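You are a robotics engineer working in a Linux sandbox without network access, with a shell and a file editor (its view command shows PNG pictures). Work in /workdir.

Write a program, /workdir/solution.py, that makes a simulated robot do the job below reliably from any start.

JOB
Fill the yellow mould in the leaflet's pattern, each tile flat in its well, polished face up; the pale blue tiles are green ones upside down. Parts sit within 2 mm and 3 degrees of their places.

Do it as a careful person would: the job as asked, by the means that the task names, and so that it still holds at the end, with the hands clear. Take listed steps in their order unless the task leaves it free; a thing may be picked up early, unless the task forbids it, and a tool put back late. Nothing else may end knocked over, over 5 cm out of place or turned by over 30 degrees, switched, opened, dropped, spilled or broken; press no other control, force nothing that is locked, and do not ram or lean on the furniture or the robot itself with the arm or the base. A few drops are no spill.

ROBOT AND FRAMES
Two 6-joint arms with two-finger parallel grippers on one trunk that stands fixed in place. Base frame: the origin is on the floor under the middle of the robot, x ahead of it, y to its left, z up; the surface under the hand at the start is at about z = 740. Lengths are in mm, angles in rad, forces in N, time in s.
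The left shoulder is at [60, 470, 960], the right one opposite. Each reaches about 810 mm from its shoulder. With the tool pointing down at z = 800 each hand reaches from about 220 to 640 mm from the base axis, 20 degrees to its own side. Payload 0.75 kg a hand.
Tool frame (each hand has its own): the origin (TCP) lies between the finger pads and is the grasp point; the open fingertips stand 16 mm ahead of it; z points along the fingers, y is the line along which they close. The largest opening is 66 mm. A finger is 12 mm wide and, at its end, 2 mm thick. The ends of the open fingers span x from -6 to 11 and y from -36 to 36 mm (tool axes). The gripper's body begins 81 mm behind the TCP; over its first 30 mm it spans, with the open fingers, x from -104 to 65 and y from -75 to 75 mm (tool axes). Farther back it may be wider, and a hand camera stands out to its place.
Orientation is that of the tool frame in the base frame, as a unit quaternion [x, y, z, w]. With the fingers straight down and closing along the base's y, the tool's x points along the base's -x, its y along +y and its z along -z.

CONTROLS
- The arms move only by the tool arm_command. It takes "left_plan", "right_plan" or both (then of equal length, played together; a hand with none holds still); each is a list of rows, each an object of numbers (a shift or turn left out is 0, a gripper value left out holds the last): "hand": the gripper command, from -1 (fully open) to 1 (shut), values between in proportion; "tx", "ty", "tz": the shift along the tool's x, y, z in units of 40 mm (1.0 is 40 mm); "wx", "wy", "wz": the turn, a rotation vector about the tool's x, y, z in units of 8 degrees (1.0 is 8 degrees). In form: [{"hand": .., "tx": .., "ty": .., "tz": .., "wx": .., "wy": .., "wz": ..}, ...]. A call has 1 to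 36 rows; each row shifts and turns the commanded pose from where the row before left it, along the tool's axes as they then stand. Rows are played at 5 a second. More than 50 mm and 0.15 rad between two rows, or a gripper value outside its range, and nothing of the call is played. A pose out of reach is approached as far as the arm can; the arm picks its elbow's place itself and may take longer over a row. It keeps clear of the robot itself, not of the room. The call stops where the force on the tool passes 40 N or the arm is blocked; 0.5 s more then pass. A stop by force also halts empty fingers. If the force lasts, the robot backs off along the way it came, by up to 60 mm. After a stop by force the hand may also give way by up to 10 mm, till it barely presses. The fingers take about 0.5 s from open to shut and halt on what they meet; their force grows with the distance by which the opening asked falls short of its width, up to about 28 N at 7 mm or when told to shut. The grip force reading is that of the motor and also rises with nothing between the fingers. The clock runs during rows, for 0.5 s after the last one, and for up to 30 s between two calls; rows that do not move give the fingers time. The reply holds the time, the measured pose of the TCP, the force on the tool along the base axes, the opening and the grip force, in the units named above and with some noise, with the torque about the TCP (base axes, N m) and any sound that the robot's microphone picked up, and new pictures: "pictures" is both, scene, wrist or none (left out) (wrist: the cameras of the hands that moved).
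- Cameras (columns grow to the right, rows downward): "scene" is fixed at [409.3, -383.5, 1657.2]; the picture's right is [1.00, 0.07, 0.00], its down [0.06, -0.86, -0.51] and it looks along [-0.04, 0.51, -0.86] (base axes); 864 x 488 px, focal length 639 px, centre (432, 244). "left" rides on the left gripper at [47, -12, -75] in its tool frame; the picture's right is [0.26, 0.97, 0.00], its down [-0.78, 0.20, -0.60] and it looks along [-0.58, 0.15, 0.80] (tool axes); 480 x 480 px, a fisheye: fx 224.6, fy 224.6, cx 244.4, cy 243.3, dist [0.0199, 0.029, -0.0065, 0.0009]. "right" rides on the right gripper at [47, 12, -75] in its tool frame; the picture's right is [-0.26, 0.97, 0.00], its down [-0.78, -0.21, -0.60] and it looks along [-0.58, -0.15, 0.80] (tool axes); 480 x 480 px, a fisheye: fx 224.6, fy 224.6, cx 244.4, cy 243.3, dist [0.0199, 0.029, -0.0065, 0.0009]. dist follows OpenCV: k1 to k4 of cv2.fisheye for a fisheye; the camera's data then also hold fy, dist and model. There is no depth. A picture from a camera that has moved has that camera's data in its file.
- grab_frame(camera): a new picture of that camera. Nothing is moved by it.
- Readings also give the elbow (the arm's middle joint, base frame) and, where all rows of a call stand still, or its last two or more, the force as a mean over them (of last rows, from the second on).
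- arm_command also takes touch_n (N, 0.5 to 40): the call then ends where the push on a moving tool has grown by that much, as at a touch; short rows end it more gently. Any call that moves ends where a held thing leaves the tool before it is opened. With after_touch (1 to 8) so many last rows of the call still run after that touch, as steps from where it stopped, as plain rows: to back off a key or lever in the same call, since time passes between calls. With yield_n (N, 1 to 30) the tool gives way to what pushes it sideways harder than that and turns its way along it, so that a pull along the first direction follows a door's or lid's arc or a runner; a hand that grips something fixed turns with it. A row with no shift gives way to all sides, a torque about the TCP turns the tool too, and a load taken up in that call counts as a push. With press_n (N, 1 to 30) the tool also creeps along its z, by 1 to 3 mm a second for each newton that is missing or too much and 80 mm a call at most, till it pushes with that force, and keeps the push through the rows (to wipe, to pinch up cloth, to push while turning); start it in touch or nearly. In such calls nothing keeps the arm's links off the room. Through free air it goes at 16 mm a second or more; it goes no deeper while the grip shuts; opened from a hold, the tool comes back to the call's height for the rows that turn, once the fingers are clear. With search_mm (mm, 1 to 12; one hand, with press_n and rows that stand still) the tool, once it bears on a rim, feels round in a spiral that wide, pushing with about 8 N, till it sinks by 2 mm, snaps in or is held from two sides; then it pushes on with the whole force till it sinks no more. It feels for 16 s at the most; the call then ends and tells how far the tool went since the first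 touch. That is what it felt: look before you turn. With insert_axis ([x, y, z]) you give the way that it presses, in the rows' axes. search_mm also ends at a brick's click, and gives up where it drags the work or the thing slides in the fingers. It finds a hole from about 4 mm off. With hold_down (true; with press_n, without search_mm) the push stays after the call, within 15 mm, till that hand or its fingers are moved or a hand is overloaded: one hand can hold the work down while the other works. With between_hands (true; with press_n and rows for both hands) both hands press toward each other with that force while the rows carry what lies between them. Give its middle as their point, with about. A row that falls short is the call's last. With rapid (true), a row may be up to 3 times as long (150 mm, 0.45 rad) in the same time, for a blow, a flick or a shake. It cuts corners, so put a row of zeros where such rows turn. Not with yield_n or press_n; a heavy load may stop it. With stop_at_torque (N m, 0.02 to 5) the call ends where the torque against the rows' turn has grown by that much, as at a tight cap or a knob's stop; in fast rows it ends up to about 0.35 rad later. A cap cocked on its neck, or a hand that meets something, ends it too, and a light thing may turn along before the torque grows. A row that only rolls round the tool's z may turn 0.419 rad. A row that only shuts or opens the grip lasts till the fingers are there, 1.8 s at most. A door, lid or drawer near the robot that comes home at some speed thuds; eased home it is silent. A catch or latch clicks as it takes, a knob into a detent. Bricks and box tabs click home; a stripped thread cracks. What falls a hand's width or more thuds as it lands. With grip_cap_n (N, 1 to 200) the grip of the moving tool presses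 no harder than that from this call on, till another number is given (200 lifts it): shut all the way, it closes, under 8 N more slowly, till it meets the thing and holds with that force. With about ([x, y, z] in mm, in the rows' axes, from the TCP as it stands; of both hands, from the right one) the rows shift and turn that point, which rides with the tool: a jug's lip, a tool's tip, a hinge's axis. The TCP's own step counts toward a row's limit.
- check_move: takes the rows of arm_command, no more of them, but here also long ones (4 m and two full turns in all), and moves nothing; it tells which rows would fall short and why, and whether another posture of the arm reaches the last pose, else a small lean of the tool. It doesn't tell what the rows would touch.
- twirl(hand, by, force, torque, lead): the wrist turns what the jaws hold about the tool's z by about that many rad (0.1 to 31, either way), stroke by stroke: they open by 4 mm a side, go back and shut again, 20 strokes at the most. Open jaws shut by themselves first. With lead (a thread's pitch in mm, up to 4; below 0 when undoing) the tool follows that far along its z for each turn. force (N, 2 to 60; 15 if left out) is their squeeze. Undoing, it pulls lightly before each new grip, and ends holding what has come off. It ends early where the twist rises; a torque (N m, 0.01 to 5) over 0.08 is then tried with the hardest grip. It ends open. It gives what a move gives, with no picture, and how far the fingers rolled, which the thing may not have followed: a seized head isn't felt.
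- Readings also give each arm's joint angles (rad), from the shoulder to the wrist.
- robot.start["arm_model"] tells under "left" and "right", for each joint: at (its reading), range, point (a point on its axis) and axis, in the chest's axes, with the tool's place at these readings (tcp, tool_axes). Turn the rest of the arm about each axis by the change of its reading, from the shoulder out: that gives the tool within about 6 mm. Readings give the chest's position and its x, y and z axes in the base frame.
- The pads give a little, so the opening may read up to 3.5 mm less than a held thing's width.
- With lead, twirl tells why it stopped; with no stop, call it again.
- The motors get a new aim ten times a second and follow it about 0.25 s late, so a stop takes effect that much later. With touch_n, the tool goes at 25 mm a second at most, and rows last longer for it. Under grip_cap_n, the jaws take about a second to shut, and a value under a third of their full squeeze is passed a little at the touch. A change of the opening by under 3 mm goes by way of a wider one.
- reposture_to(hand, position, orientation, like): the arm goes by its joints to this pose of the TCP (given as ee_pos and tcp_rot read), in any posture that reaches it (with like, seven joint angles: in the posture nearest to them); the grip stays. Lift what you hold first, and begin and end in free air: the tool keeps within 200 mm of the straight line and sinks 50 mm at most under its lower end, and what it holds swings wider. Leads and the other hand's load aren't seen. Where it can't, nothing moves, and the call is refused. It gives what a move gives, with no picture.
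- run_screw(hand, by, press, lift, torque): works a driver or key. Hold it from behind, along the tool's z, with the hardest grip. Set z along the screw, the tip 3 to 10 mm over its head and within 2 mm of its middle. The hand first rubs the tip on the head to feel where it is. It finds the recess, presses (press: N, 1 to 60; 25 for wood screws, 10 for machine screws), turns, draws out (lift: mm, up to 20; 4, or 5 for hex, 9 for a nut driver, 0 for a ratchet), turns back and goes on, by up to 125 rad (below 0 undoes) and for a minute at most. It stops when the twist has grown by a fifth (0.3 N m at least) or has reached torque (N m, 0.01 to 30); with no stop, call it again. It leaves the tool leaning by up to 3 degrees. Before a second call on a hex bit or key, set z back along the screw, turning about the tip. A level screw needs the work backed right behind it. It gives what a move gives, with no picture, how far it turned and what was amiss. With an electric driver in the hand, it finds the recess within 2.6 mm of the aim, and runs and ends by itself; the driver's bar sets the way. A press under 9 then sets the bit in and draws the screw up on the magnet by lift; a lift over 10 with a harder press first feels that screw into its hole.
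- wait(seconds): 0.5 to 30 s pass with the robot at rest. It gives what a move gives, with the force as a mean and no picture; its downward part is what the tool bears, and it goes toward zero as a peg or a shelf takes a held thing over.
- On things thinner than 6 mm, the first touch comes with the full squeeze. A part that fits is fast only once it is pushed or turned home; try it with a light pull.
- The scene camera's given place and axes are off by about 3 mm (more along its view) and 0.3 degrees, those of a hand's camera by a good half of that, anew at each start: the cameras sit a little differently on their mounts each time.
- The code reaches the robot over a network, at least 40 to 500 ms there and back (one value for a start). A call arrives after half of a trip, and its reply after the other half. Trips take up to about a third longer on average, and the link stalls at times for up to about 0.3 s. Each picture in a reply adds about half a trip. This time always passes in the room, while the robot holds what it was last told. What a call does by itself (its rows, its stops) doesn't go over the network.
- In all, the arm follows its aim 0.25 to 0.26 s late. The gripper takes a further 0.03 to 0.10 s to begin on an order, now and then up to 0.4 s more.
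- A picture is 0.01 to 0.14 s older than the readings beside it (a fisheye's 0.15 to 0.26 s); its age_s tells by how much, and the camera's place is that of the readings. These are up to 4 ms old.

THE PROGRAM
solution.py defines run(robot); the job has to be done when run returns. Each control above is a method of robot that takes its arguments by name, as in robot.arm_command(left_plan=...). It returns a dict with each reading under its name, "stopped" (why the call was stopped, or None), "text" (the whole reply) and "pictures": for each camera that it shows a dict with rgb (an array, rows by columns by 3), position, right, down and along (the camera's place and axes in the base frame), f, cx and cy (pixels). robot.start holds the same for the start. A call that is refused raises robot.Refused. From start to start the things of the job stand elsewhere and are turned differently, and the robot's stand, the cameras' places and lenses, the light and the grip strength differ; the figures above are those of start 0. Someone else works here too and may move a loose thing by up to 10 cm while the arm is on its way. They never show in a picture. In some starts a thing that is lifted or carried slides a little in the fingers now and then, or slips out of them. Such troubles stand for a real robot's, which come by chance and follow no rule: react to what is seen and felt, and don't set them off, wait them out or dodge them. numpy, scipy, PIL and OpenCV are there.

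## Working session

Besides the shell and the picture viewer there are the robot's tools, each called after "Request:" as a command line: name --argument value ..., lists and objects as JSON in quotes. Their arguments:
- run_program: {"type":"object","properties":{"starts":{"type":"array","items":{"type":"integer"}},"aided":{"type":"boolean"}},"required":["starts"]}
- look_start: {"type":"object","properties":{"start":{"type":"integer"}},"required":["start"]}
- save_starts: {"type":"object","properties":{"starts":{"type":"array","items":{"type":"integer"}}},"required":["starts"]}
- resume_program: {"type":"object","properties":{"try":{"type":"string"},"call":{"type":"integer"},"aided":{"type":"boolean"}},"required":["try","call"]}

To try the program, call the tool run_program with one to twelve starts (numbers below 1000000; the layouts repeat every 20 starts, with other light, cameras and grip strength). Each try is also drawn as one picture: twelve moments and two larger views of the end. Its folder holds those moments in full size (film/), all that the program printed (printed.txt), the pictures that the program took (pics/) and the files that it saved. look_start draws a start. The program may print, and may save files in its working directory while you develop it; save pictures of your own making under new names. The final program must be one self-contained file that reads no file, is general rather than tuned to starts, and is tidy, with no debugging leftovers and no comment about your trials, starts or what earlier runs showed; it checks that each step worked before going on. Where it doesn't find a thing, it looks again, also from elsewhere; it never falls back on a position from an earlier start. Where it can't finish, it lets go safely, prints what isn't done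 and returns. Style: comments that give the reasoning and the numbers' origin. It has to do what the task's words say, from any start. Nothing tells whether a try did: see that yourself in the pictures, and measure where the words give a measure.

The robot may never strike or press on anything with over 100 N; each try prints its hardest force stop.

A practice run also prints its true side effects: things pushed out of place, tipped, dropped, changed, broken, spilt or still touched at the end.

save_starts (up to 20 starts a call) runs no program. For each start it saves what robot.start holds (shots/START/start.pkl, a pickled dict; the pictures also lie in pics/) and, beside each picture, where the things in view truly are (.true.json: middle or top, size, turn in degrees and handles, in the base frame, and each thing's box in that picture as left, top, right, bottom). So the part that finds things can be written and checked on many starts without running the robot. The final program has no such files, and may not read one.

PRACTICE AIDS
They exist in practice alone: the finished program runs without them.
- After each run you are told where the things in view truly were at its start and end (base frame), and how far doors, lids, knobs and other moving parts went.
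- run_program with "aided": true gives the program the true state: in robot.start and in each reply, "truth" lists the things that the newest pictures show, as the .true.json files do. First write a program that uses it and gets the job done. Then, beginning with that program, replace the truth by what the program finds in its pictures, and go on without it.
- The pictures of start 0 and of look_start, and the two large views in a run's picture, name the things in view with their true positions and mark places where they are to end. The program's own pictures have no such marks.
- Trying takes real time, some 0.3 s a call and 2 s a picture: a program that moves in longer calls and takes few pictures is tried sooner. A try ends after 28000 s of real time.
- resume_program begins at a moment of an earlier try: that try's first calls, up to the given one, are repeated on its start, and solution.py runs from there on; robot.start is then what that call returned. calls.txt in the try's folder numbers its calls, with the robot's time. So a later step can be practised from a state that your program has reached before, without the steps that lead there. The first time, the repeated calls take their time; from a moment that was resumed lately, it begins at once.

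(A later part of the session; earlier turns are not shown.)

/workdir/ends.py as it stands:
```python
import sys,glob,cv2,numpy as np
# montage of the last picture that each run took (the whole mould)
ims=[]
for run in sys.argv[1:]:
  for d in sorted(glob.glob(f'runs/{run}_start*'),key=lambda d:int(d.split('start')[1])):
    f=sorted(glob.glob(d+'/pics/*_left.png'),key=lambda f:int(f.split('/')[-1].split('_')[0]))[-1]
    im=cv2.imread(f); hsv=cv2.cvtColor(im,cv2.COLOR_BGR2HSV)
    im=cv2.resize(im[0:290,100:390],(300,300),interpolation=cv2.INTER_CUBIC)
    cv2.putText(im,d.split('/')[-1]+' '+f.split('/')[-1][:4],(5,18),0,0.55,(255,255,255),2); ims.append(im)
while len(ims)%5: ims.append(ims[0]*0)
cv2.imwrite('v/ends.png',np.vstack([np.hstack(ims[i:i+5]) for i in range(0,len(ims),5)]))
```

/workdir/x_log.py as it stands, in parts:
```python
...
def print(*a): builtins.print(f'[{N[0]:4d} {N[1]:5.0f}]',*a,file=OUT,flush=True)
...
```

View /workdir/v/ends.png

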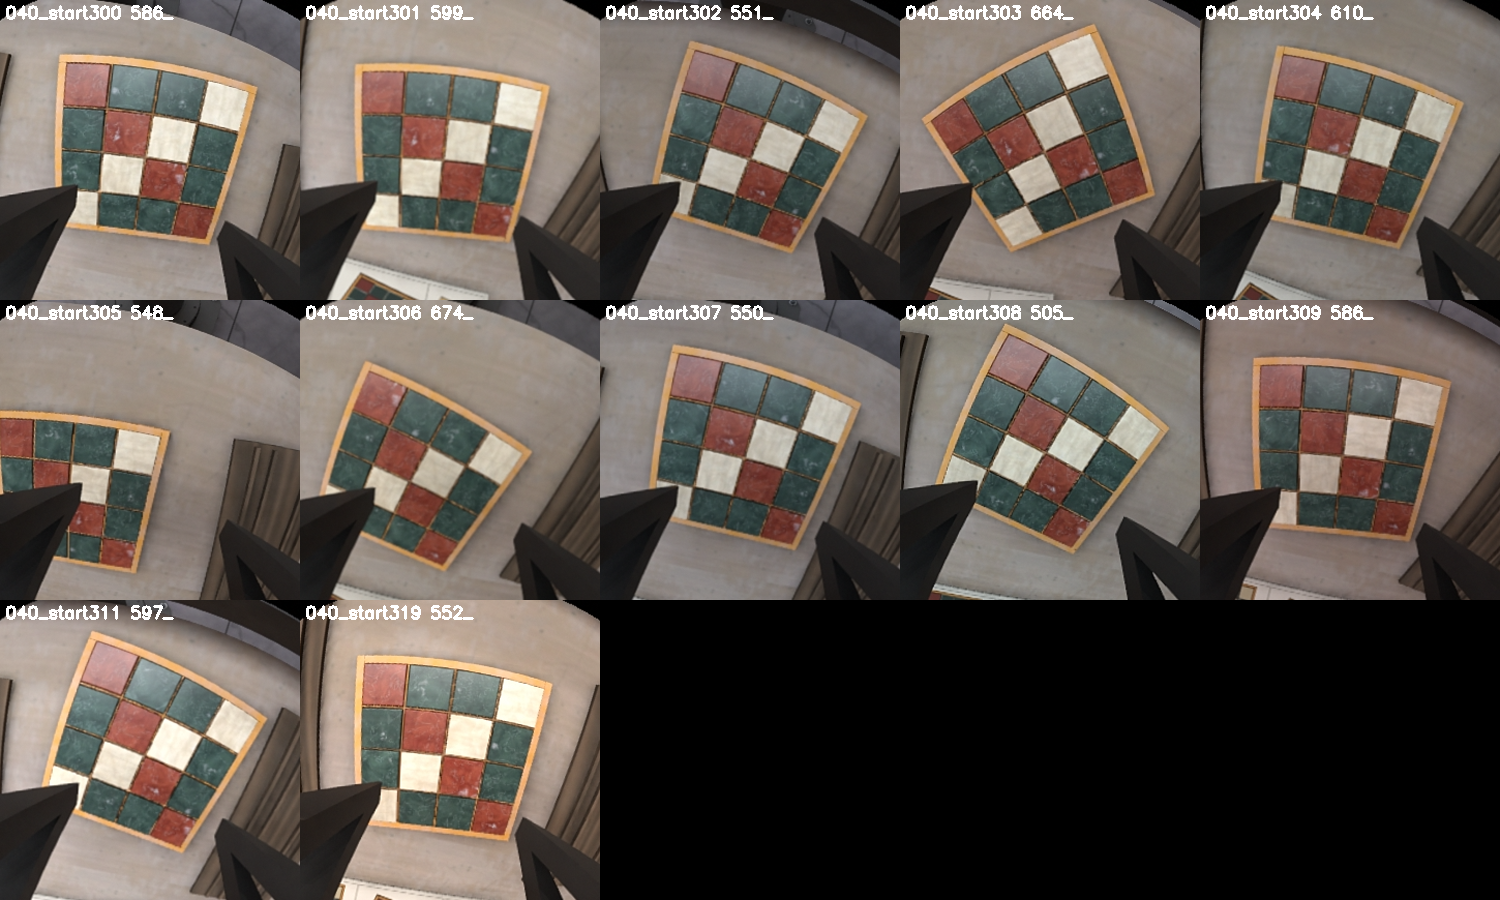

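```bash
cd /workdir; ls runs/040_start305/film; python3 - <<'E'
import cv2,glob,numpy as np
num=lambda f:int(f.split('/')[-1].split('_')[0])
ims=[]
for s in (302,309):
    f=sorted(glob.glob(f'runs/040_start{s}/pics/*_left.png'),key=num)[-1]
    ims.append(cv2.resize(cv2.imread(f)[20:260,130:370],(520,520),interpolation=cv2.INTER_CUBIC))
fs=sorted(glob.glob('runs/040_start305/pics/*.png'),key=num)[-14:]
print([f.split('/')[-1] for f in fs])
row=[cv2.resize(cv2.imread(f)[0:340,70:410],(260,260),interpolation=cv2.INTER_AREA) for f in fs if 'scene' not in f][-12:]
top=np.hstack(ims+[ims[0]*0])
cv2.imwrite('v/b.png',np.vstack([top,np.hstack(row[:6]),np.hstack(row[6:])]))
E
```

```text
00_0s.png
01_42s.png
02_74s.png
03_117s.png
04_144s.png
05_222s.png
06_279s.png
07_396s.png
08_491s.png
09_682s.png
10_802s.png
11_936s.png
['496_left.png', '502_left.png', '506_left.png', '508_left.png', '512_left.png', '516_left.png', '519_left.png', '523_left.png', '528_left.png', '530_left.png', '532_left.png', '536_left.png', '539_left.png', '548_left.png']
```

View /workdir/v/b.png

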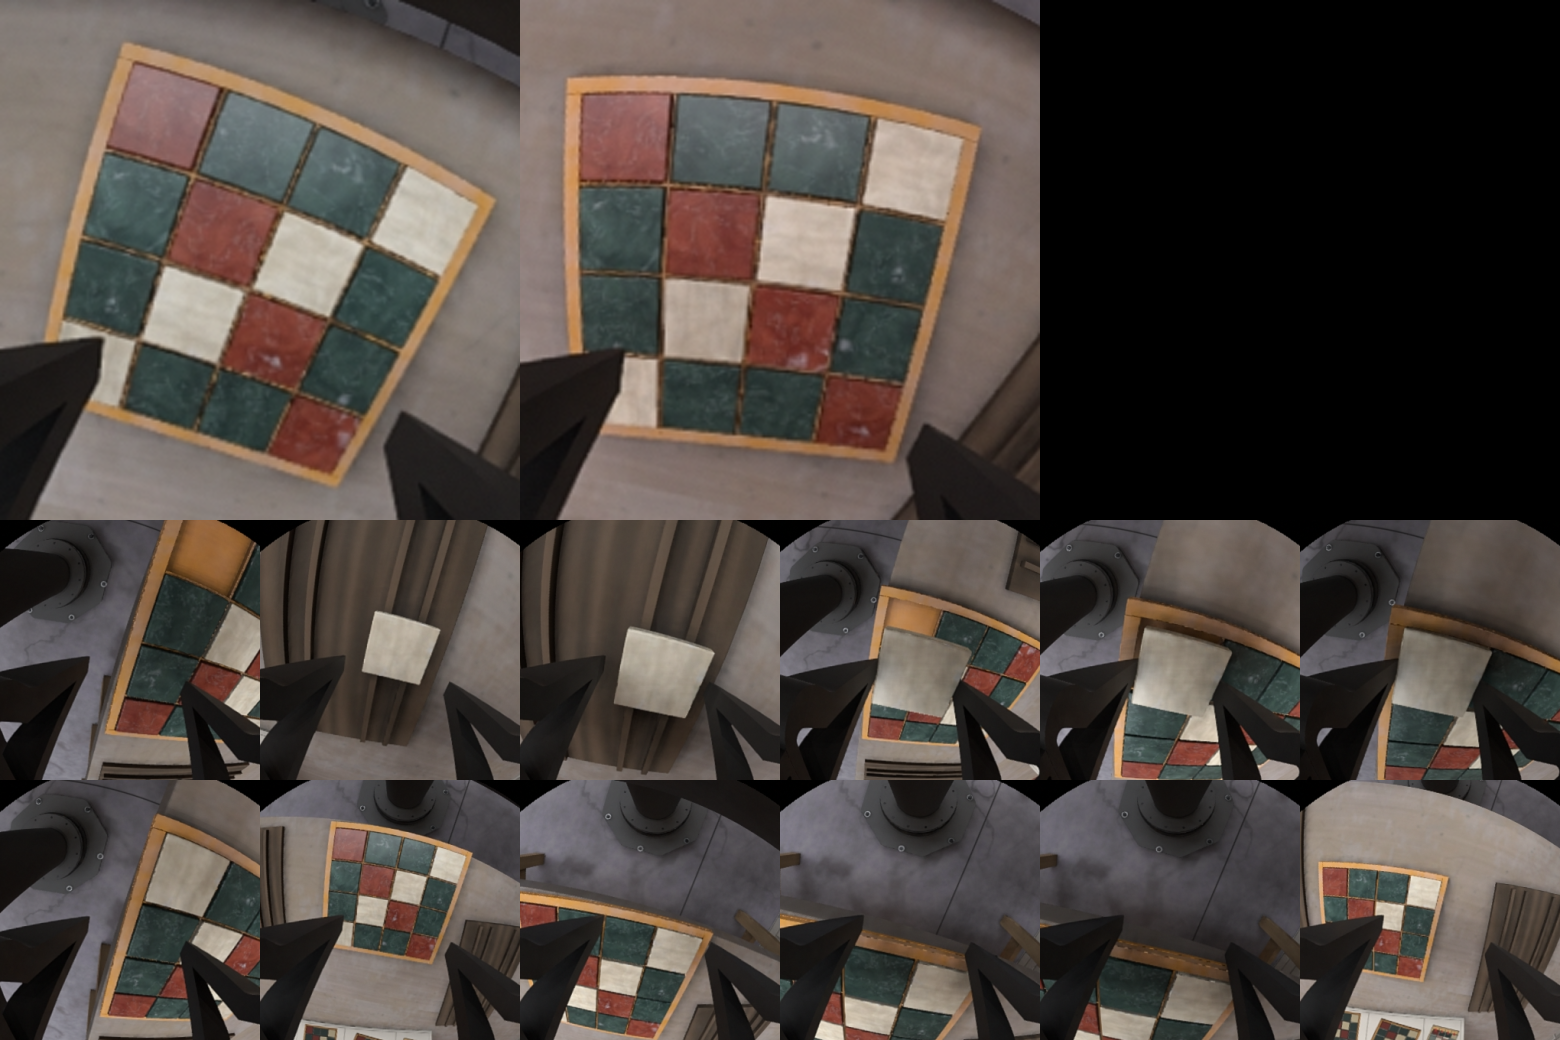

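Request:
run_program --starts '[310,312,313,314,315,316,317,318,321,323,325,326]'

```text
start 310: the program ran to its end; ended at 776 s after 526 calls; force stops 0; side effects: none; picture: runs/041_start310/film.png
truly, at the start (base frame, mm): sample mould middle [456.0, 95.0, 744.0], turned -52.0 degrees; red mosaic tile middle [664.0, 332.0, 760.0], turned -88.0 degrees; green mosaic tile middle [424.0, 324.0, 760.0], turned -87.0 degrees; green mosaic tile middle [566.0, -150.0, 760.0], turned -87.0 degrees; cream mosaic tile middle [582.0, 417.0, 760.0], turned -91.0 degrees; green mosaic tile middle [422.0, 412.0, 760.0], turned -93.0 degrees; red mosaic tile middle [646.0, -148.0, 760.0], turned -83.0 degrees; cream mosaic tile middle [502.0, 413.0, 760.0], turned -87.0 degrees; green mosaic tile middle [584.0, 329.0, 760.0], turned -87.0 degrees; green mosaic tile middle [411.0, -248.0, 760.0], turned -86.0 degrees; cream mosaic tile middle [486.0, -154.0, 760.0], turned -85.0 degrees; red mosaic tile middle [504.0, 327.0, 760.0], turned -85.0 degrees; green mosaic tile middle [491.0, -242.0, 760.0], turned -88.0 degrees; cream mosaic tile middle [662.0, 419.0, 760.0], turned -89.0 degrees; green mosaic tile middle [406.0, -161.0, 760.0], turned -84.0 degrees; green mosaic tile middle [571.0, -238.0, 760.0], turned -86.0 degrees
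truly, at the end (base frame, mm): sample mould middle [434.0, 104.0, 744.0], turned -53.0 degrees; red mosaic tile middle [438.0, 139.0, 747.0], turned -143.0 degrees; green mosaic tile middle [367.0, 150.0, 747.0], turned -143.0 degrees; green mosaic tile middle [459.0, 27.0, 747.0], turned 127.0 degrees; cream mosaic tile middle [398.0, 109.0, 747.0], turned -143.0 degrees; green mosaic tile middle [480.0, 170.0, 747.0], turned -143.0 degrees; red mosaic tile middle [449.0, 211.0, 747.0], turned -53.0 degrees; cream mosaic tile middle [326.0, 119.0, 747.0], turned -143.0 degrees; green mosaic tile middle [510.0, 129.0, 747.0], turned -144.0 degrees; green mosaic tile middle [408.0, 180.0, 747.0], turned 127.0 degrees; cream mosaic tile middle [470.0, 99.0, 747.0], turned -53.0 degrees; red mosaic tile middle [428.0, 68.0, 747.0], turned -143.0 degrees; green mosaic tile middle [387.0, 37.0, 747.0], turned -53.0 degrees; cream mosaic tile middle [541.0, 88.0, 747.0], turned -143.0 degrees; green mosaic tile middle [500.0, 58.0, 747.0], turned 127.0 degrees; green mosaic tile middle [357.0, 78.0, 747.0], turned -54.0 degrees

start 312: the program ran to its end; ended at 723 s after 524 calls; force stops 0; side effects: none; picture: runs/041_start312/film.png
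truly, at the start (base frame, mm): sample mould middle [427.0, 233.0, 744.0], turned 3.0 degrees; red mosaic tile middle [548.0, 419.0, 760.0], turned -98.0 degrees; green mosaic tile middle [310.0, 452.0, 760.0], turned -97.0 degrees; green mosaic tile middle [468.0, -35.0, 760.0], turned -88.0 degrees; cream mosaic tile middle [482.0, 517.0, 760.0], turned -101.0 degrees; green mosaic tile middle [324.0, 540.0, 760.0], turned -104.0 degrees; red mosaic tile middle [548.0, -34.0, 760.0], turned -84.0 degrees; cream mosaic tile middle [403.0, 527.0, 760.0], turned -97.0 degrees; green mosaic tile middle [468.0, 430.0, 760.0], turned -97.0 degrees; green mosaic tile middle [311.0, -130.0, 760.0], turned -87.0 degrees; cream mosaic tile middle [388.0, -37.0, 760.0], turned -86.0 degrees; red mosaic tile middle [389.0, 441.0, 760.0], turned -95.0 degrees; green mosaic tile middle [391.0, -126.0, 760.0], turned -89.0 degrees; cream mosaic tile middle [561.0, 505.0, 760.0], turned -99.0 degrees; green mosaic tile middle [308.0, -43.0, 760.0], turned -85.0 degrees; green mosaic tile middle [471.0, -122.0, 760.0], turned -87.0 degrees
truly, at the end (base frame, mm): sample mould middle [415.0, 243.0, 744.0], turned 3.0 degrees; red mosaic tile middle [439.0, 270.0, 747.0], turned -86.0 degrees; green mosaic tile middle [493.0, 222.0, 747.0], turned -86.0 degrees; green mosaic tile middle [445.0, 168.0, 747.0], turned -176.0 degrees; cream mosaic tile middle [496.0, 172.0, 747.0], turned -86.0 degrees; green mosaic tile middle [436.0, 321.0, 747.0], turned -86.0 degrees; red mosaic tile middle [487.0, 324.0, 747.0], turned 4.0 degrees; cream mosaic tile middle [442.0, 219.0, 747.0], turned -86.0 degrees; green mosaic tile middle [490.0, 273.0, 747.0], turned -86.0 degrees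; green mosaic tile middle [340.0, 214.0, 747.0], turned -86.0 degrees; cream mosaic tile middle [333.0, 315.0, 747.0], turned -177.0 degrees; red mosaic tile middle [343.0, 163.0, 747.0], turned -177.0 degrees; green mosaic tile middle [385.0, 319.0, 747.0], turned 4.0 degrees; cream mosaic tile middle [388.0, 268.0, 747.0], turned -86.0 degrees; green mosaic tile middle [337.0, 265.0, 747.0], turned -86.0 degrees; green mosaic tile middle [394.0, 166.0, 747.0], turned -86.0 degrees

start 313: the program ran to its end; ended at 1006 s after 613 calls; force stops 0; side effects: none; picture: runs/041_start313/film.png
truly, at the start (base frame, mm): sample mould middle [486.0, 206.0, 744.0], turned 25.0 degrees; red mosaic tile middle [636.0, 440.0, 760.0], turned -95.0 degrees; green mosaic tile middle [397.0, 463.0, 760.0], turned -94.0 degrees; green mosaic tile middle [501.0, -18.0, 760.0], turned -87.0 degrees; cream mosaic tile middle [566.0, 535.0, 760.0], turned -98.0 degrees; green mosaic tile middle [407.0, 551.0, 760.0], turned -101.0 degrees; red mosaic tile middle [581.0, -15.0, 760.0], turned -82.0 degrees; cream mosaic tile middle [486.0, 542.0, 760.0], turned -95.0 degrees; green mosaic tile middle [557.0, 448.0, 760.0], turned -94.0 degrees; green mosaic tile middle [348.0, -117.0, 760.0], turned -86.0 degrees; cream mosaic tile middle [422.0, -23.0, 760.0], turned -84.0 degrees; red mosaic tile middle [477.0, 456.0, 760.0], turned -93.0 degrees; green mosaic tile middle [427.0, -111.0, 760.0], turned -88.0 degrees; cream mosaic tile middle [645.0, 527.0, 760.0], turned -97.0 degrees; green mosaic tile middle [342.0, -30.0, 760.0], turned -84.0 degrees; green mosaic tile middle [507.0, -106.0, 760.0], turned -85.0 degrees
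truly, at the end (base frame, mm): sample mould middle [480.0, 214.0, 744.0], turned 22.0 degrees; red mosaic tile middle [438.0, 114.0, 747.0], turned -157.0 degrees; green mosaic tile middle [541.0, 266.0, 747.0], turned -158.0 degrees; green mosaic tile middle [533.0, 153.0, 747.0], turned -68.0 degrees; cream mosaic tile middle [447.0, 228.0, 747.0], turned -158.0 degrees; green mosaic tile middle [428.0, 275.0, 747.0], turned -159.0 degrees; red mosaic tile middle [522.0, 313.0, 747.0], turned 22.0 degrees; cream mosaic tile middle [381.0, 256.0, 747.0], turned -158.0 degrees; green mosaic tile middle [561.0, 219.0, 747.0], turned -158.0 degrees; green mosaic tile middle [419.0, 161.0, 747.0], turned -158.0 degrees; cream mosaic tile middle [579.0, 171.0, 747.0], turned -68.0 degrees; red mosaic tile middle [466.0, 180.0, 747.0], turned -158.0 degrees; green mosaic tile middle [400.0, 209.0, 747.0], turned 22.0 degrees; cream mosaic tile middle [513.0, 200.0, 747.0], turned -158.0 degrees; green mosaic tile middle [475.0, 294.0, 747.0], turned -158.0 degrees; green mosaic tile middle [486.0, 133.0, 747.0], turned -68.0 degrees

start 314: the program ran to its end; ended at 909 s after 614 calls; force stops 0; side effects: none; picture: runs/041_start314/film.png
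truly, at the start (base frame, mm): sample mould middle [400.0, 224.0, 744.0], turned 178.0 degrees; red mosaic tile middle [478.0, 425.0, 760.0], turned -88.0 degrees; green mosaic tile middle [238.0, 419.0, 760.0], turned -87.0 degrees; green mosaic tile middle [445.0, -32.0, 760.0], turned -100.0 degrees; cream mosaic tile middle [397.0, 511.0, 760.0], turned -91.0 degrees; green mosaic tile middle [237.0, 508.0, 760.0], turned -94.0 degrees; red mosaic tile middle [524.0, -47.0, 760.0], turned -95.0 degrees; cream mosaic tile middle [317.0, 508.0, 760.0], turned -88.0 degrees; green mosaic tile middle [398.0, 423.0, 760.0], turned -88.0 degrees; green mosaic tile middle [273.0, -95.0, 760.0], turned -98.0 degrees; cream mosaic tile middle [366.0, -19.0, 760.0], turned -97.0 degrees; red mosaic tile middle [318.0, 422.0, 760.0], turned -86.0 degrees; green mosaic tile middle [352.0, -106.0, 760.0], turned -101.0 degrees; cream mosaic tile middle [477.0, 512.0, 760.0], turned -90.0 degrees; green mosaic tile middle [287.0, -9.0, 760.0], turned -97.0 degrees; green mosaic tile middle [431.0, -119.0, 760.0], turned -98.0 degrees
truly, at the end (base frame, mm): sample mould middle [378.0, 238.0, 744.0], turned 177.0 degrees; red mosaic tile middle [460.0, 310.0, 747.0], turned -93.0 degrees; green mosaic tile middle [349.0, 163.0, 747.0], turned 177.0 degrees; green mosaic tile middle [400.0, 160.0, 747.0], turned -93.0 degrees; cream mosaic tile middle [355.0, 265.0, 747.0], turned -93.0 degrees; green mosaic tile middle [457.0, 259.0, 747.0], turned -93.0 degrees; red mosaic tile middle [352.0, 214.0, 747.0], turned -93.0 degrees; cream mosaic tile middle [306.0, 319.0, 747.0], turned -93.0 degrees; green mosaic tile middle [454.0, 209.0, 747.0], turned -93.0 degrees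; green mosaic tile middle [408.0, 313.0, 747.0], turned -93.0 degrees; cream mosaic tile middle [451.0, 157.0, 747.0], turned -93.0 degrees; red mosaic tile middle [406.0, 262.0, 747.0], turned -93.0 degrees; green mosaic tile middle [303.0, 268.0, 747.0], turned -3.0 degrees; cream mosaic tile middle [403.0, 211.0, 747.0], turned -93.0 degrees; green mosaic tile middle [358.0, 317.0, 747.0], turned -93.0 degrees; green mosaic tile middle [300.0, 217.0, 747.0], turned -3.0 degrees
Setback: stopped in row 4 (left hand): the held thing left the tool; the commanded pose is now the measured one
Setback: the tile has slid up between the fingers
Setback: the tile has slid up between the fingers

start 315: the program ran to its end; ended at 675 s after 461 calls; force stops 0; side effects: none; picture: runs/041_start315/film.png
truly, at the start (base frame, mm): sample mould middle [407.0, 19.0, 744.0], turned -86.0 degrees; green mosaic tile middle [297.0, 248.0, 760.0], turned -63.0 degrees; green mosaic tile middle [429.0, -175.0, 760.0], turned -82.0 degrees; cream mosaic tile middle [404.0, 397.0, 760.0], turned -67.0 degrees; green mosaic tile middle [259.0, 329.0, 760.0], turned -70.0 degrees; red mosaic tile middle [508.0, -165.0, 760.0], turned -77.0 degrees; cream mosaic tile middle [332.0, 362.0, 760.0], turned -64.0 degrees; green mosaic tile middle [441.0, 317.0, 760.0], turned -63.0 degrees; green mosaic tile middle [284.0, -288.0, 760.0], turned -80.0 degrees; cream mosaic tile middle [349.0, -187.0, 760.0], turned -79.0 degrees; red mosaic tile middle [369.0, 283.0, 760.0], turned -62.0 degrees; green mosaic tile middle [363.0, -274.0, 760.0], turned -83.0 degrees; cream mosaic tile middle [476.0, 431.0, 760.0], turned -66.0 degrees; green mosaic tile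 middle [271.0, -202.0, 760.0], turned -79.0 degrees; green mosaic tile middle [442.0, -262.0, 760.0], turned -80.0 degrees; red mosaic tile middle [521.0, -249.0, 760.0], turned -84.0 degrees
truly, at the end (base frame, mm): sample mould middle [390.0, 37.0, 744.0], turned -85.0 degrees; red mosaic tile middle [459.0, 119.0, 747.0], turned -175.0 degrees; green mosaic tile middle [408.0, 115.0, 747.0], turned -85.0 degrees; green mosaic tile middle [463.0, 69.0, 747.0], turned 95.0 degrees; cream mosaic tile middle [306.0, 106.0, 747.0], turned -175.0 degrees; green mosaic tile middle [371.0, -42.0, 747.0], turned -84.0 degrees; red mosaic tile middle [366.0, 9.0, 747.0], turned 5.0 degrees; cream mosaic tile middle [362.0, 60.0, 747.0], turned -85.0 degrees; green mosaic tile middle [357.0, 111.0, 747.0], turned -85.0 degrees; green mosaic tile middle [311.0, 55.0, 747.0], turned 95.0 degrees; cream mosaic tile middle [473.0, -33.0, 747.0], turned -174.0 degrees; red mosaic tile middle [413.0, 65.0, 747.0], turned -85.0 degrees; green mosaic tile middle [422.0, -37.0, 747.0], turned -85.0 degrees; cream mosaic tile middle [417.0, 14.0, 747.0], turned -175.0 degrees; green mosaic tile middle [468.0, 18.0, 747.0], turned 95.0 degrees; green mosaic tile middle [316.0, 5.0, 747.0], turned 5.0 degrees

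start 316: the program ran to its end; ended at 879 s after 519 calls; force stops 0; side effects: none; picture: runs/041_start316/film.png
truly, at the start (base frame, mm): sample mould middle [422.0, 198.0, 744.0], turned -98.0 degrees; red mosaic tile middle [542.0, 393.0, 760.0], turned -88.0 degrees; green mosaic tile middle [302.0, 386.0, 760.0], turned -87.0 degrees; green mosaic tile middle [507.0, -71.0, 760.0], turned -104.0 degrees; cream mosaic tile middle [461.0, 479.0, 760.0], turned -91.0 degrees; green mosaic tile middle [301.0, 475.0, 760.0], turned -94.0 degrees; red mosaic tile middle [584.0, -92.0, 760.0], turned -99.0 degrees; cream mosaic tile middle [381.0, 475.0, 760.0], turned -88.0 degrees; green mosaic tile middle [462.0, 391.0, 760.0], turned -87.0 degrees; green mosaic tile middle [331.0, -122.0, 760.0], turned -102.0 degrees; cream mosaic tile middle [429.0, -53.0, 760.0], turned -101.0 degrees; red mosaic tile middle [382.0, 389.0, 760.0], turned -85.0 degrees; green mosaic tile middle [409.0, -139.0, 760.0], turned -105.0 degrees; cream mosaic tile middle [541.0, 480.0, 760.0], turned -89.0 degrees; green mosaic tile middle [351.0, -37.0, 760.0], turned -101.0 degrees; green mosaic tile middle [487.0, -157.0, 760.0], turned -102.0 degrees
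truly, at the end (base frame, mm): sample mould middle [409.0, 209.0, 744.0], turned -98.0 degrees; red mosaic tile middle [437.0, 230.0, 747.0], turned -98.0 degrees; green mosaic tile middle [488.0, 223.0, 747.0], turned -98.0 degrees; green mosaic tile middle [373.0, 137.0, 747.0], turned -98.0 degrees; cream mosaic tile middle [387.0, 238.0, 747.0], turned -98.0 degrees; green mosaic tile middle [329.0, 194.0, 747.0], turned -98.0 degrees; red mosaic tile middle [495.0, 274.0, 747.0], turned -8.0 degrees; cream mosaic tile middle [430.0, 180.0, 747.0], turned -98.0 degrees; green mosaic tile middle [336.0, 245.0, 747.0], turned -98.0 degrees; green mosaic tile middle [444.0, 281.0, 747.0], turned -98.0 degrees; cream mosaic tile middle [344.0, 295.0, 747.0], turned -98.0 degrees; red mosaic tile middle [322.0, 144.0, 747.0], turned 172.0 degrees; green mosaic tile middle [394.0, 288.0, 747.0], turned -98.0 degrees; cream mosaic tile middle [473.0, 122.0, 747.0], turned -98.0 degrees; green mosaic tile middle [423.0, 129.0, 747.0], turned -98.0 degrees; green mosaic tile middle [480.0, 172.0, 747.0], turned -99.0 degrees

start 317: the program ran to its end; ended at 739 s after 464 calls; force stops 0; side effects: none; picture: runs/041_start317/film.png
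truly, at the start (base frame, mm): sample mould middle [403.0, 102.0, 744.0], turned -87.0 degrees; red mosaic tile middle [543.0, 285.0, 760.0], turned -93.0 degrees; green mosaic tile middle [303.0, 299.0, 760.0], turned -92.0 degrees; green mosaic tile middle [472.0, -220.0, 760.0], turned -104.0 degrees; cream mosaic tile middle [469.0, 378.0, 760.0], turned -96.0 degrees; green mosaic tile middle [309.0, 388.0, 760.0], turned -99.0 degrees; red mosaic tile middle [549.0, -241.0, 760.0], turned -99.0 degrees; cream mosaic tile middle [389.0, 381.0, 760.0], turned -93.0 degrees; green mosaic tile middle [463.0, 290.0, 760.0], turned -92.0 degrees; green mosaic tile middle [296.0, -271.0, 760.0], turned -102.0 degrees; cream mosaic tile middle [394.0, -202.0, 760.0], turned -101.0 degrees; red mosaic tile middle [383.0, 295.0, 760.0], turned -90.0 degrees; green mosaic tile middle [374.0, -288.0, 760.0], turned -105.0 degrees; cream mosaic tile middle [549.0, 372.0, 760.0], turned -94.0 degrees; green mosaic tile middle [316.0, -185.0, 760.0], turned -101.0 degrees; green mosaic tile middle [452.0, -306.0, 760.0], turned -102.0 degrees
truly, at the end (base frame, mm): sample mould middle [385.0, 117.0, 744.0], turned -87.0 degrees; red mosaic tile middle [457.0, 198.0, 747.0], turned -87.0 degrees; green mosaic tile middle [415.0, 42.0, 747.0], turned -177.0 degrees; green mosaic tile middle [463.0, 96.0, 747.0], turned -177.0 degrees; cream mosaic tile middle [412.0, 93.0, 747.0], turned -177.0 degrees; green mosaic tile middle [460.0, 147.0, 747.0], turned -87.0 degrees; red mosaic tile middle [314.0, 36.0, 747.0], turned 4.0 degrees; cream mosaic tile middle [305.0, 189.0, 747.0], turned -177.0 degrees; green mosaic tile middle [406.0, 195.0, 747.0], turned -87.0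 degrees; green mosaic tile middle [307.0, 137.0, 747.0], turned -176.0 degrees; cream mosaic tile middle [466.0, 45.0, 747.0], turned -177.0 degrees; red mosaic tile middle [409.0, 144.0, 747.0], turned -86.0 degrees; green mosaic tile middle [311.0, 87.0, 747.0], turned -177.0 degrees; cream mosaic tile middle [358.0, 141.0, 747.0], turned -177.0 degrees; green mosaic tile middle [356.0, 192.0, 747.0], turned -87.0 degrees; green mosaic tile middle [365.0, 39.0, 747.0], turned -177.0 degrees

start 318: the program ran to its end; ended at 913 s after 597 calls; force stops 0; side effects: none; picture: runs/041_start318/film.png
truly, at the start (base frame, mm): sample mould middle [346.0, 148.0, 744.0], turned -104.0 degrees; red mosaic tile middle [477.0, 395.0, 760.0], turned -95.0 degrees; green mosaic tile middle [238.0, 416.0, 760.0], turned -94.0 degrees; green mosaic tile middle [392.0, -87.0, 760.0], turned -87.0 degrees; cream mosaic tile middle [406.0, 489.0, 760.0], turned -98.0 degrees; green mosaic tile middle [247.0, 504.0, 760.0], turned -100.0 degrees; red mosaic tile middle [472.0, -83.0, 760.0], turned -82.0 degrees; cream mosaic tile middle [327.0, 495.0, 760.0], turned -94.0 degrees; green mosaic tile middle [398.0, 402.0, 760.0], turned -94.0 degrees; green mosaic tile middle [239.0, -188.0, 760.0], turned -85.0 degrees; cream mosaic tile middle [313.0, -92.0, 760.0], turned -84.0 degrees; red mosaic tile middle [318.0, 409.0, 760.0], turned -92.0 degrees; green mosaic tile middle [319.0, -180.0, 760.0], turned -88.0 degrees; cream mosaic tile middle [486.0, 482.0, 760.0], turned -96.0 degrees; green mosaic tile middle [233.0, -100.0, 760.0], turned -83.0 degrees; green mosaic tile middle [399.0, -174.0, 760.0], turned -85.0 degrees
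truly, at the end (base frame, mm): sample mould middle [347.0, 213.0, 744.0], turned -104.0 degrees; red mosaic tile middle [440.0, 269.0, 747.0], turned -104.0 degrees; green mosaic tile middle [303.0, 146.0, 747.0], turned -104.0 degrees; green mosaic tile middle [341.0, 294.0, 747.0], turned -104.0 degrees; cream mosaic tile middle [292.0, 306.0, 747.0], turned -104.0 degrees; green mosaic tile middle [391.0, 281.0, 747.0], turned -104.0 degrees; red mosaic tile middle [378.0, 232.0, 747.0], turned -14.0 degrees; cream mosaic tile middle [366.0, 183.0, 747.0], turned -104.0 degrees; green mosaic tile middle [353.0, 132.0, 747.0], turned -104.0 degrees; green mosaic tile middle [267.0, 208.0, 747.0], turned 166.0 degrees; cream mosaic tile middle [402.0, 121.0, 747.0], turned -14.0 degrees; red mosaic tile middle [316.0, 195.0, 747.0], turned -104.0 degrees; green mosaic tile middle [279.0, 257.0, 747.0], turned 166.0 degrees; cream mosaic tile middle [329.0, 245.0, 747.0], turned -104.0 degrees; green mosaic tile middle [428.0, 219.0, 747.0], turned 166.0 degrees; green mosaic tile middle [415.0, 170.0, 747.0], turned -14.0 degrees
Setback: the mould has been moved
Setback: stopped in row 9 (left hand): the held thing left the tool; the commanded pose is now the measured one
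Setback: stopped in row 3 (left hand): the held thing left the tool; the commanded pose is now the measured one

start 321: the program ran to its end; ended at 1134 s after 668 calls; force stops 0; side effects: none; picture: runs/041_start321/film.png
truly, at the start (base frame, mm): sample mould middle [488.0, 98.0, 744.0], turned 98.0 degrees; red mosaic tile middle [537.0, 339.0, 760.0], turned -95.0 degrees; green mosaic tile middle [298.0, 361.0, 760.0], turned -94.0 degrees; green mosaic tile middle [506.0, -111.0, 760.0], turned -90.0 degrees; cream mosaic tile middle [466.0, 434.0, 760.0], turned -98.0 degrees; green mosaic tile middle [307.0, 449.0, 760.0], turned -101.0 degrees; red mosaic tile middle [586.0, -111.0, 760.0], turned -85.0 degrees; cream mosaic tile middle [386.0, 440.0, 760.0], turned -94.0 degrees; green mosaic tile middle [457.0, 346.0, 760.0], turned -94.0 degrees; green mosaic tile middle [348.0, -203.0, 760.0], turned -88.0 degrees; cream mosaic tile middle [426.0, -112.0, 760.0], turned -87.0 degrees; red mosaic tile middle [377.0, 354.0, 760.0], turned -92.0 degrees; green mosaic tile middle [428.0, -200.0, 760.0], turned -91.0 degrees; cream mosaic tile middle [545.0, 426.0, 760.0], turned -96.0 degrees; green mosaic tile middle [346.0, -116.0, 760.0], turned -86.0 degrees; green mosaic tile middle [508.0, -198.0, 760.0], turned -88.0 degrees
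truly, at the end (base frame, mm): sample mould middle [455.0, 97.0, 744.0], turned 98.0 degrees; red mosaic tile middle [434.0, 68.0, 747.0], turned -172.0 degrees; green mosaic tile middle [470.0, 176.0, 747.0], turned 8.0 degrees; green mosaic tile middle [491.0, 24.0, 747.0], turned 98.0 degrees; cream mosaic tile middle [484.0, 75.0, 747.0], turned -172.0 degrees; green mosaic tile middle [383.0, 61.0, 747.0], turned -172.0 degrees; red mosaic tile middle [521.0, 184.0, 747.0], turned 98.0 degrees; cream mosaic tile middle [541.0, 32.0, 747.0], turned -172.0 degrees; green mosaic tile middle [420.0, 169.0, 747.0], turned -82.0 degrees; green mosaic tile middle [376.0, 112.0, 747.0], turned 98.0 degrees; cream mosaic tile middle [427.0, 119.0, 747.0], turned -82.0 degrees; red mosaic tile middle [477.0, 125.0, 747.0], turned -82.0 degrees; green mosaic tile middle [440.0, 18.0, 747.0], turned -82.0 degrees; cream mosaic tile middle [369.0, 162.0, 747.0], turned -172.0 degrees; green mosaic tile middle [528.0, 132.0, 747.0], turned -82.0 degrees; green mosaic tile middle [535.0, 82.0, 747.0], turned 8.0 degrees
Setback: the tile isn't seen
Setback: stopped in row 9 (left hand): the held thing left the tool; the commanded pose is now the measured one
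Setback: stopped in row 3 (right hand): the held thing left the tool; the commanded pose is now the measured one
Setback: stopped in row 1 (right hand): the held thing left the tool; the commanded pose is now the measured one

start 323: the program ran to its end; ended at 1250 s after 840 calls; force stops 0; side effects: none; picture: runs/041_start323/film.png
truly, at the start (base frame, mm): sample mould middle [547.0, 121.0, 744.0], turned 44.0 degrees; red mosaic tile middle [659.0, 352.0, 760.0], turned -92.0 degrees; green mosaic tile middle [420.0, 360.0, 760.0], turned -90.0 degrees; green mosaic tile middle [543.0, -143.0, 760.0], turned -85.0 degrees; cream mosaic tile middle [583.0, 443.0, 760.0], turned -95.0 degrees; green mosaic tile middle [423.0, 448.0, 760.0], turned -97.0 degrees; red mosaic tile middle [623.0, -137.0, 760.0], turned -80.0 degrees; cream mosaic tile middle [503.0, 444.0, 760.0], turned -91.0 degrees; green mosaic tile middle [579.0, 355.0, 760.0], turned -91.0 degrees; green mosaic tile middle [394.0, -249.0, 760.0], turned -83.0 degrees; cream mosaic tile middle [464.0, -151.0, 760.0], turned -82.0 degrees; red mosaic tile middle [500.0, 358.0, 760.0], turned -89.0 degrees; green mosaic tile middle [473.0, -239.0, 760.0], turned -86.0 degrees; cream mosaic tile middle [663.0, 439.0, 760.0], turned -93.0 degrees; green mosaic tile middle [384.0, -162.0, 760.0], turned -82.0 degrees; green mosaic tile middle [553.0, -231.0, 760.0], turned -83.0 degrees
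truly, at the end (base frame, mm): sample mould middle [538.0, 112.0, 744.0], turned 40.0 degrees; red mosaic tile middle [535.0, 77.0, 747.0], turned -140.0 degrees; green mosaic tile middle [613.0, 143.0, 747.0], turned -140.0 degrees; green mosaic tile middle [580.0, 181.0, 747.0], turned 40.0 degrees; cream mosaic tile middle [502.0, 115.0, 747.0], turned -50.0 degrees; green mosaic tile middle [496.0, 44.0, 747.0], turned -140.0 degrees; red mosaic tile middle [529.0, 5.0, 747.0], turned -50.0 degrees; cream mosaic tile middle [574.0, 110.0, 747.0], turned -140.0 degrees; green mosaic tile middle [568.0, 38.0, 747.0], turned -140.0 degrees; green mosaic tile middle [469.0, 154.0, 747.0], turned 130.0 degrees; cream mosaic tile middle [430.0, 122.0, 747.0], turned -50.0 degrees; red mosaic tile middle [541.0, 148.0, 747.0], turned -140.0 degrees; green mosaic tile middle [607.0, 71.0, 747.0], turned -140.0 degrees; cream mosaic tile middle [646.0, 104.0, 747.0], turned -140.0 degrees; green mosaic tile middle [508.0, 187.0, 747.0], turned 130.0 degrees; green mosaic tile middle [463.0, 83.0, 747.0], turned -50.0 degrees
Setback: stopped in row 11 (left hand): the held thing left the tool; the commanded pose is now the measured one
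Setback: stopped in row 3 (left hand): the held thing left the tool; the commanded pose is now the measured one
Setback: stopped in row 20 (left hand): the held thing left the tool; the commanded pose is now the measured one
Setback: stopped in row 9 (left hand): the held thing left the tool; the commanded pose is now the measured one
Setback: stopped in row 8 (left hand): the held thing left the tool; the commanded pose is now the measured one
Setback: stopped in row 7 (left hand): the held thing left the tool; the commanded pose is now the measured one
Setback: the tile has slid up between the fingers
Setback: stopped in row 3 (left hand): the held thing left the tool; the commanded pose is now the measured one

start 325: the program ran to its end; ended at 819 s after 480 calls; force stops 0; side effects: none; picture: runs/041_start325/film.png
truly, at the start (base frame, mm): sample mould middle [522.0, -9.0, 744.0], turned 93.0 degrees; red mosaic tile middle [650.0, 284.0, 760.0], turned -76.0 degrees; green mosaic tile middle [417.0, 227.0, 760.0], turned -75.0 degrees; green mosaic tile middle [499.0, -193.0, 760.0], turned -88.0 degrees; cream mosaic tile middle [553.0, 351.0, 760.0], turned -79.0 degrees; green mosaic tile middle [397.0, 313.0, 760.0], turned -82.0 degrees; red mosaic tile middle [579.0, -191.0, 760.0], turned -83.0 degrees; cream mosaic tile middle [475.0, 331.0, 760.0], turned -76.0 degrees; green mosaic tile middle [573.0, 265.0, 760.0], turned -75.0 degrees; green mosaic tile middle [344.0, -290.0, 760.0], turned -86.0 degrees; cream mosaic tile middle [419.0, -197.0, 760.0], turned -85.0 degrees; red mosaic tile middle [495.0, 246.0, 760.0], turned -73.0 degrees; green mosaic tile middle [424.0, -285.0, 760.0], turned -89.0 degrees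; cream mosaic tile middle [630.0, 369.0, 760.0], turned -77.0 degrees; green mosaic tile middle [339.0, -203.0, 760.0], turned -85.0 degrees; green mosaic tile middle [504.0, -280.0, 760.0], turned -86.0 degrees
truly, at the end (base frame, mm): sample mould middle [520.0, -7.0, 744.0], turned 92.0 degrees; red mosaic tile middle [544.0, 19.0, 747.0], turned -178.0 degrees; green mosaic tile middle [444.0, -36.0, 747.0], turned -88.0 degrees; green mosaic tile middle [542.0, 70.0, 747.0], turned 92.0 degrees; cream mosaic tile middle [494.0, 17.0, 747.0], turned -178.0 degrees; green mosaic tile middle [597.0, -30.0, 747.0], turned 2.0 degrees; red mosaic tile middle [496.0, -34.0, 747.0], turned 3.0 degrees; cream mosaic tile middle [440.0, 66.0, 747.0], turned -178.0 degrees; green mosaic tile middle [491.0, 68.0, 747.0], turned -178.0 degrees; green mosaic tile middle [442.0, 15.0, 747.0], turned 92.0 degrees; cream mosaic tile middle [599.0, -81.0, 747.0], turned -88.0 degrees; red mosaic tile middle [593.0, 72.0, 747.0], turned -88.0 degrees; green mosaic tile middle [498.0, -85.0, 747.0], turned 2.0 degrees; cream mosaic tile middle [547.0, -32.0, 747.0], turned -178.0 degrees; green mosaic tile middle [595.0, 21.0, 747.0], turned -178.0 degrees; green mosaic tile middle [549.0, -83.0, 747.0], turned 2.0 degrees

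start 326: the program ran to its end; ended at 909 s after 575 calls; force stops 0; side effects: none; picture: runs/041_start326/film.png
truly, at the start (base frame, mm): sample mould middle [540.0, 97.0, 744.0], turned -104.0 degrees; red mosaic tile middle [643.0, 338.0, 760.0], turned -97.0 degrees; green mosaic tile middle [405.0, 367.0, 760.0], turned -95.0 degrees; green mosaic tile middle [563.0, -136.0, 760.0], turned -81.0 degrees; cream mosaic tile middle [575.0, 435.0, 760.0], turned -100.0 degrees; green mosaic tile middle [417.0, 455.0, 760.0], turned -102.0 degrees; red mosaic tile middle [642.0, -125.0, 760.0], turned -76.0 degrees; cream mosaic tile middle [496.0, 444.0, 760.0], turned -96.0 degrees; green mosaic tile middle [564.0, 348.0, 760.0], turned -96.0 degrees; green mosaic tile middle [420.0, -251.0, 760.0], turned -80.0 degrees; cream mosaic tile middle [484.0, -149.0, 760.0], turned -78.0 degrees; red mosaic tile middle [484.0, 358.0, 760.0], turned -94.0 degrees; green mosaic tile middle [499.0, -236.0, 760.0], turned -82.0 degrees; cream mosaic tile middle [655.0, 425.0, 760.0], turned -98.0 degrees; green mosaic tile middle [405.0, -164.0, 760.0], turned -78.0 degrees; green mosaic tile middle [577.0, -223.0, 760.0], turned -79.0 degrees
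truly, at the end (base frame, mm): sample mould middle [550.0, 121.0, 744.0], turned -105.0 degrees; red mosaic tile middle [642.0, 176.0, 747.0], turned -105.0 degrees; green mosaic tile middle [506.0, 54.0, 747.0], turned -104.0 degrees; green mosaic tile middle [555.0, 41.0, 747.0], turned 166.0 degrees; cream mosaic tile middle [494.0, 215.0, 747.0], turned -104.0 degrees; green mosaic tile middle [544.0, 202.0, 747.0], turned -105.0 degrees; red mosaic tile middle [456.0, 67.0, 747.0], turned -15.0 degrees; cream mosaic tile middle [531.0, 153.0, 747.0], turned -105.0 degrees; green mosaic tile middle [629.0, 127.0, 747.0], turned -104.0 degrees; green mosaic tile middle [482.0, 166.0, 747.0], turned 165.0 degrees; cream mosaic tile middle [567.0, 91.0, 747.0], turned -15.0 degrees; red mosaic tile middle [580.0, 140.0, 747.0], turned -105.0 degrees; green mosaic tile middle [469.0, 116.0, 747.0], turned -14.0 degrees; cream mosaic tile middle [604.0, 28.0, 747.0], turned -105.0 degrees; green mosaic tile middle [593.0, 190.0, 747.0], turned 165.0 degrees; green mosaic tile middle [617.0, 78.0, 747.0], turned -15.0 degrees
```

```bash
cd /workdir; python3 ends.py 041; ls runs/041_start323; head -c 600 runs/041_start323/printed.txt
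```

```text
calls.txt
film
film.png
pics
printed.txt
solution.py
Setback: stopped in row 11 (left hand): the held thing left the tool; the commanded pose is now the measured one
Setback: stopped in row 3 (left hand): the held thing left the tool; the commanded pose is now the measured one
Setback: stopped in row 20 (left hand): the held thing left the tool; the commanded pose is now the measured one
Setback: stopped in row 9 (left hand): the held thing left the tool; the commanded pose is now the measured one
Setback: stopped in row 8 (left hand): the held thing left the tool; the commanded pose is now the measured one
Setback: stopped in row 7 (left hand):
```

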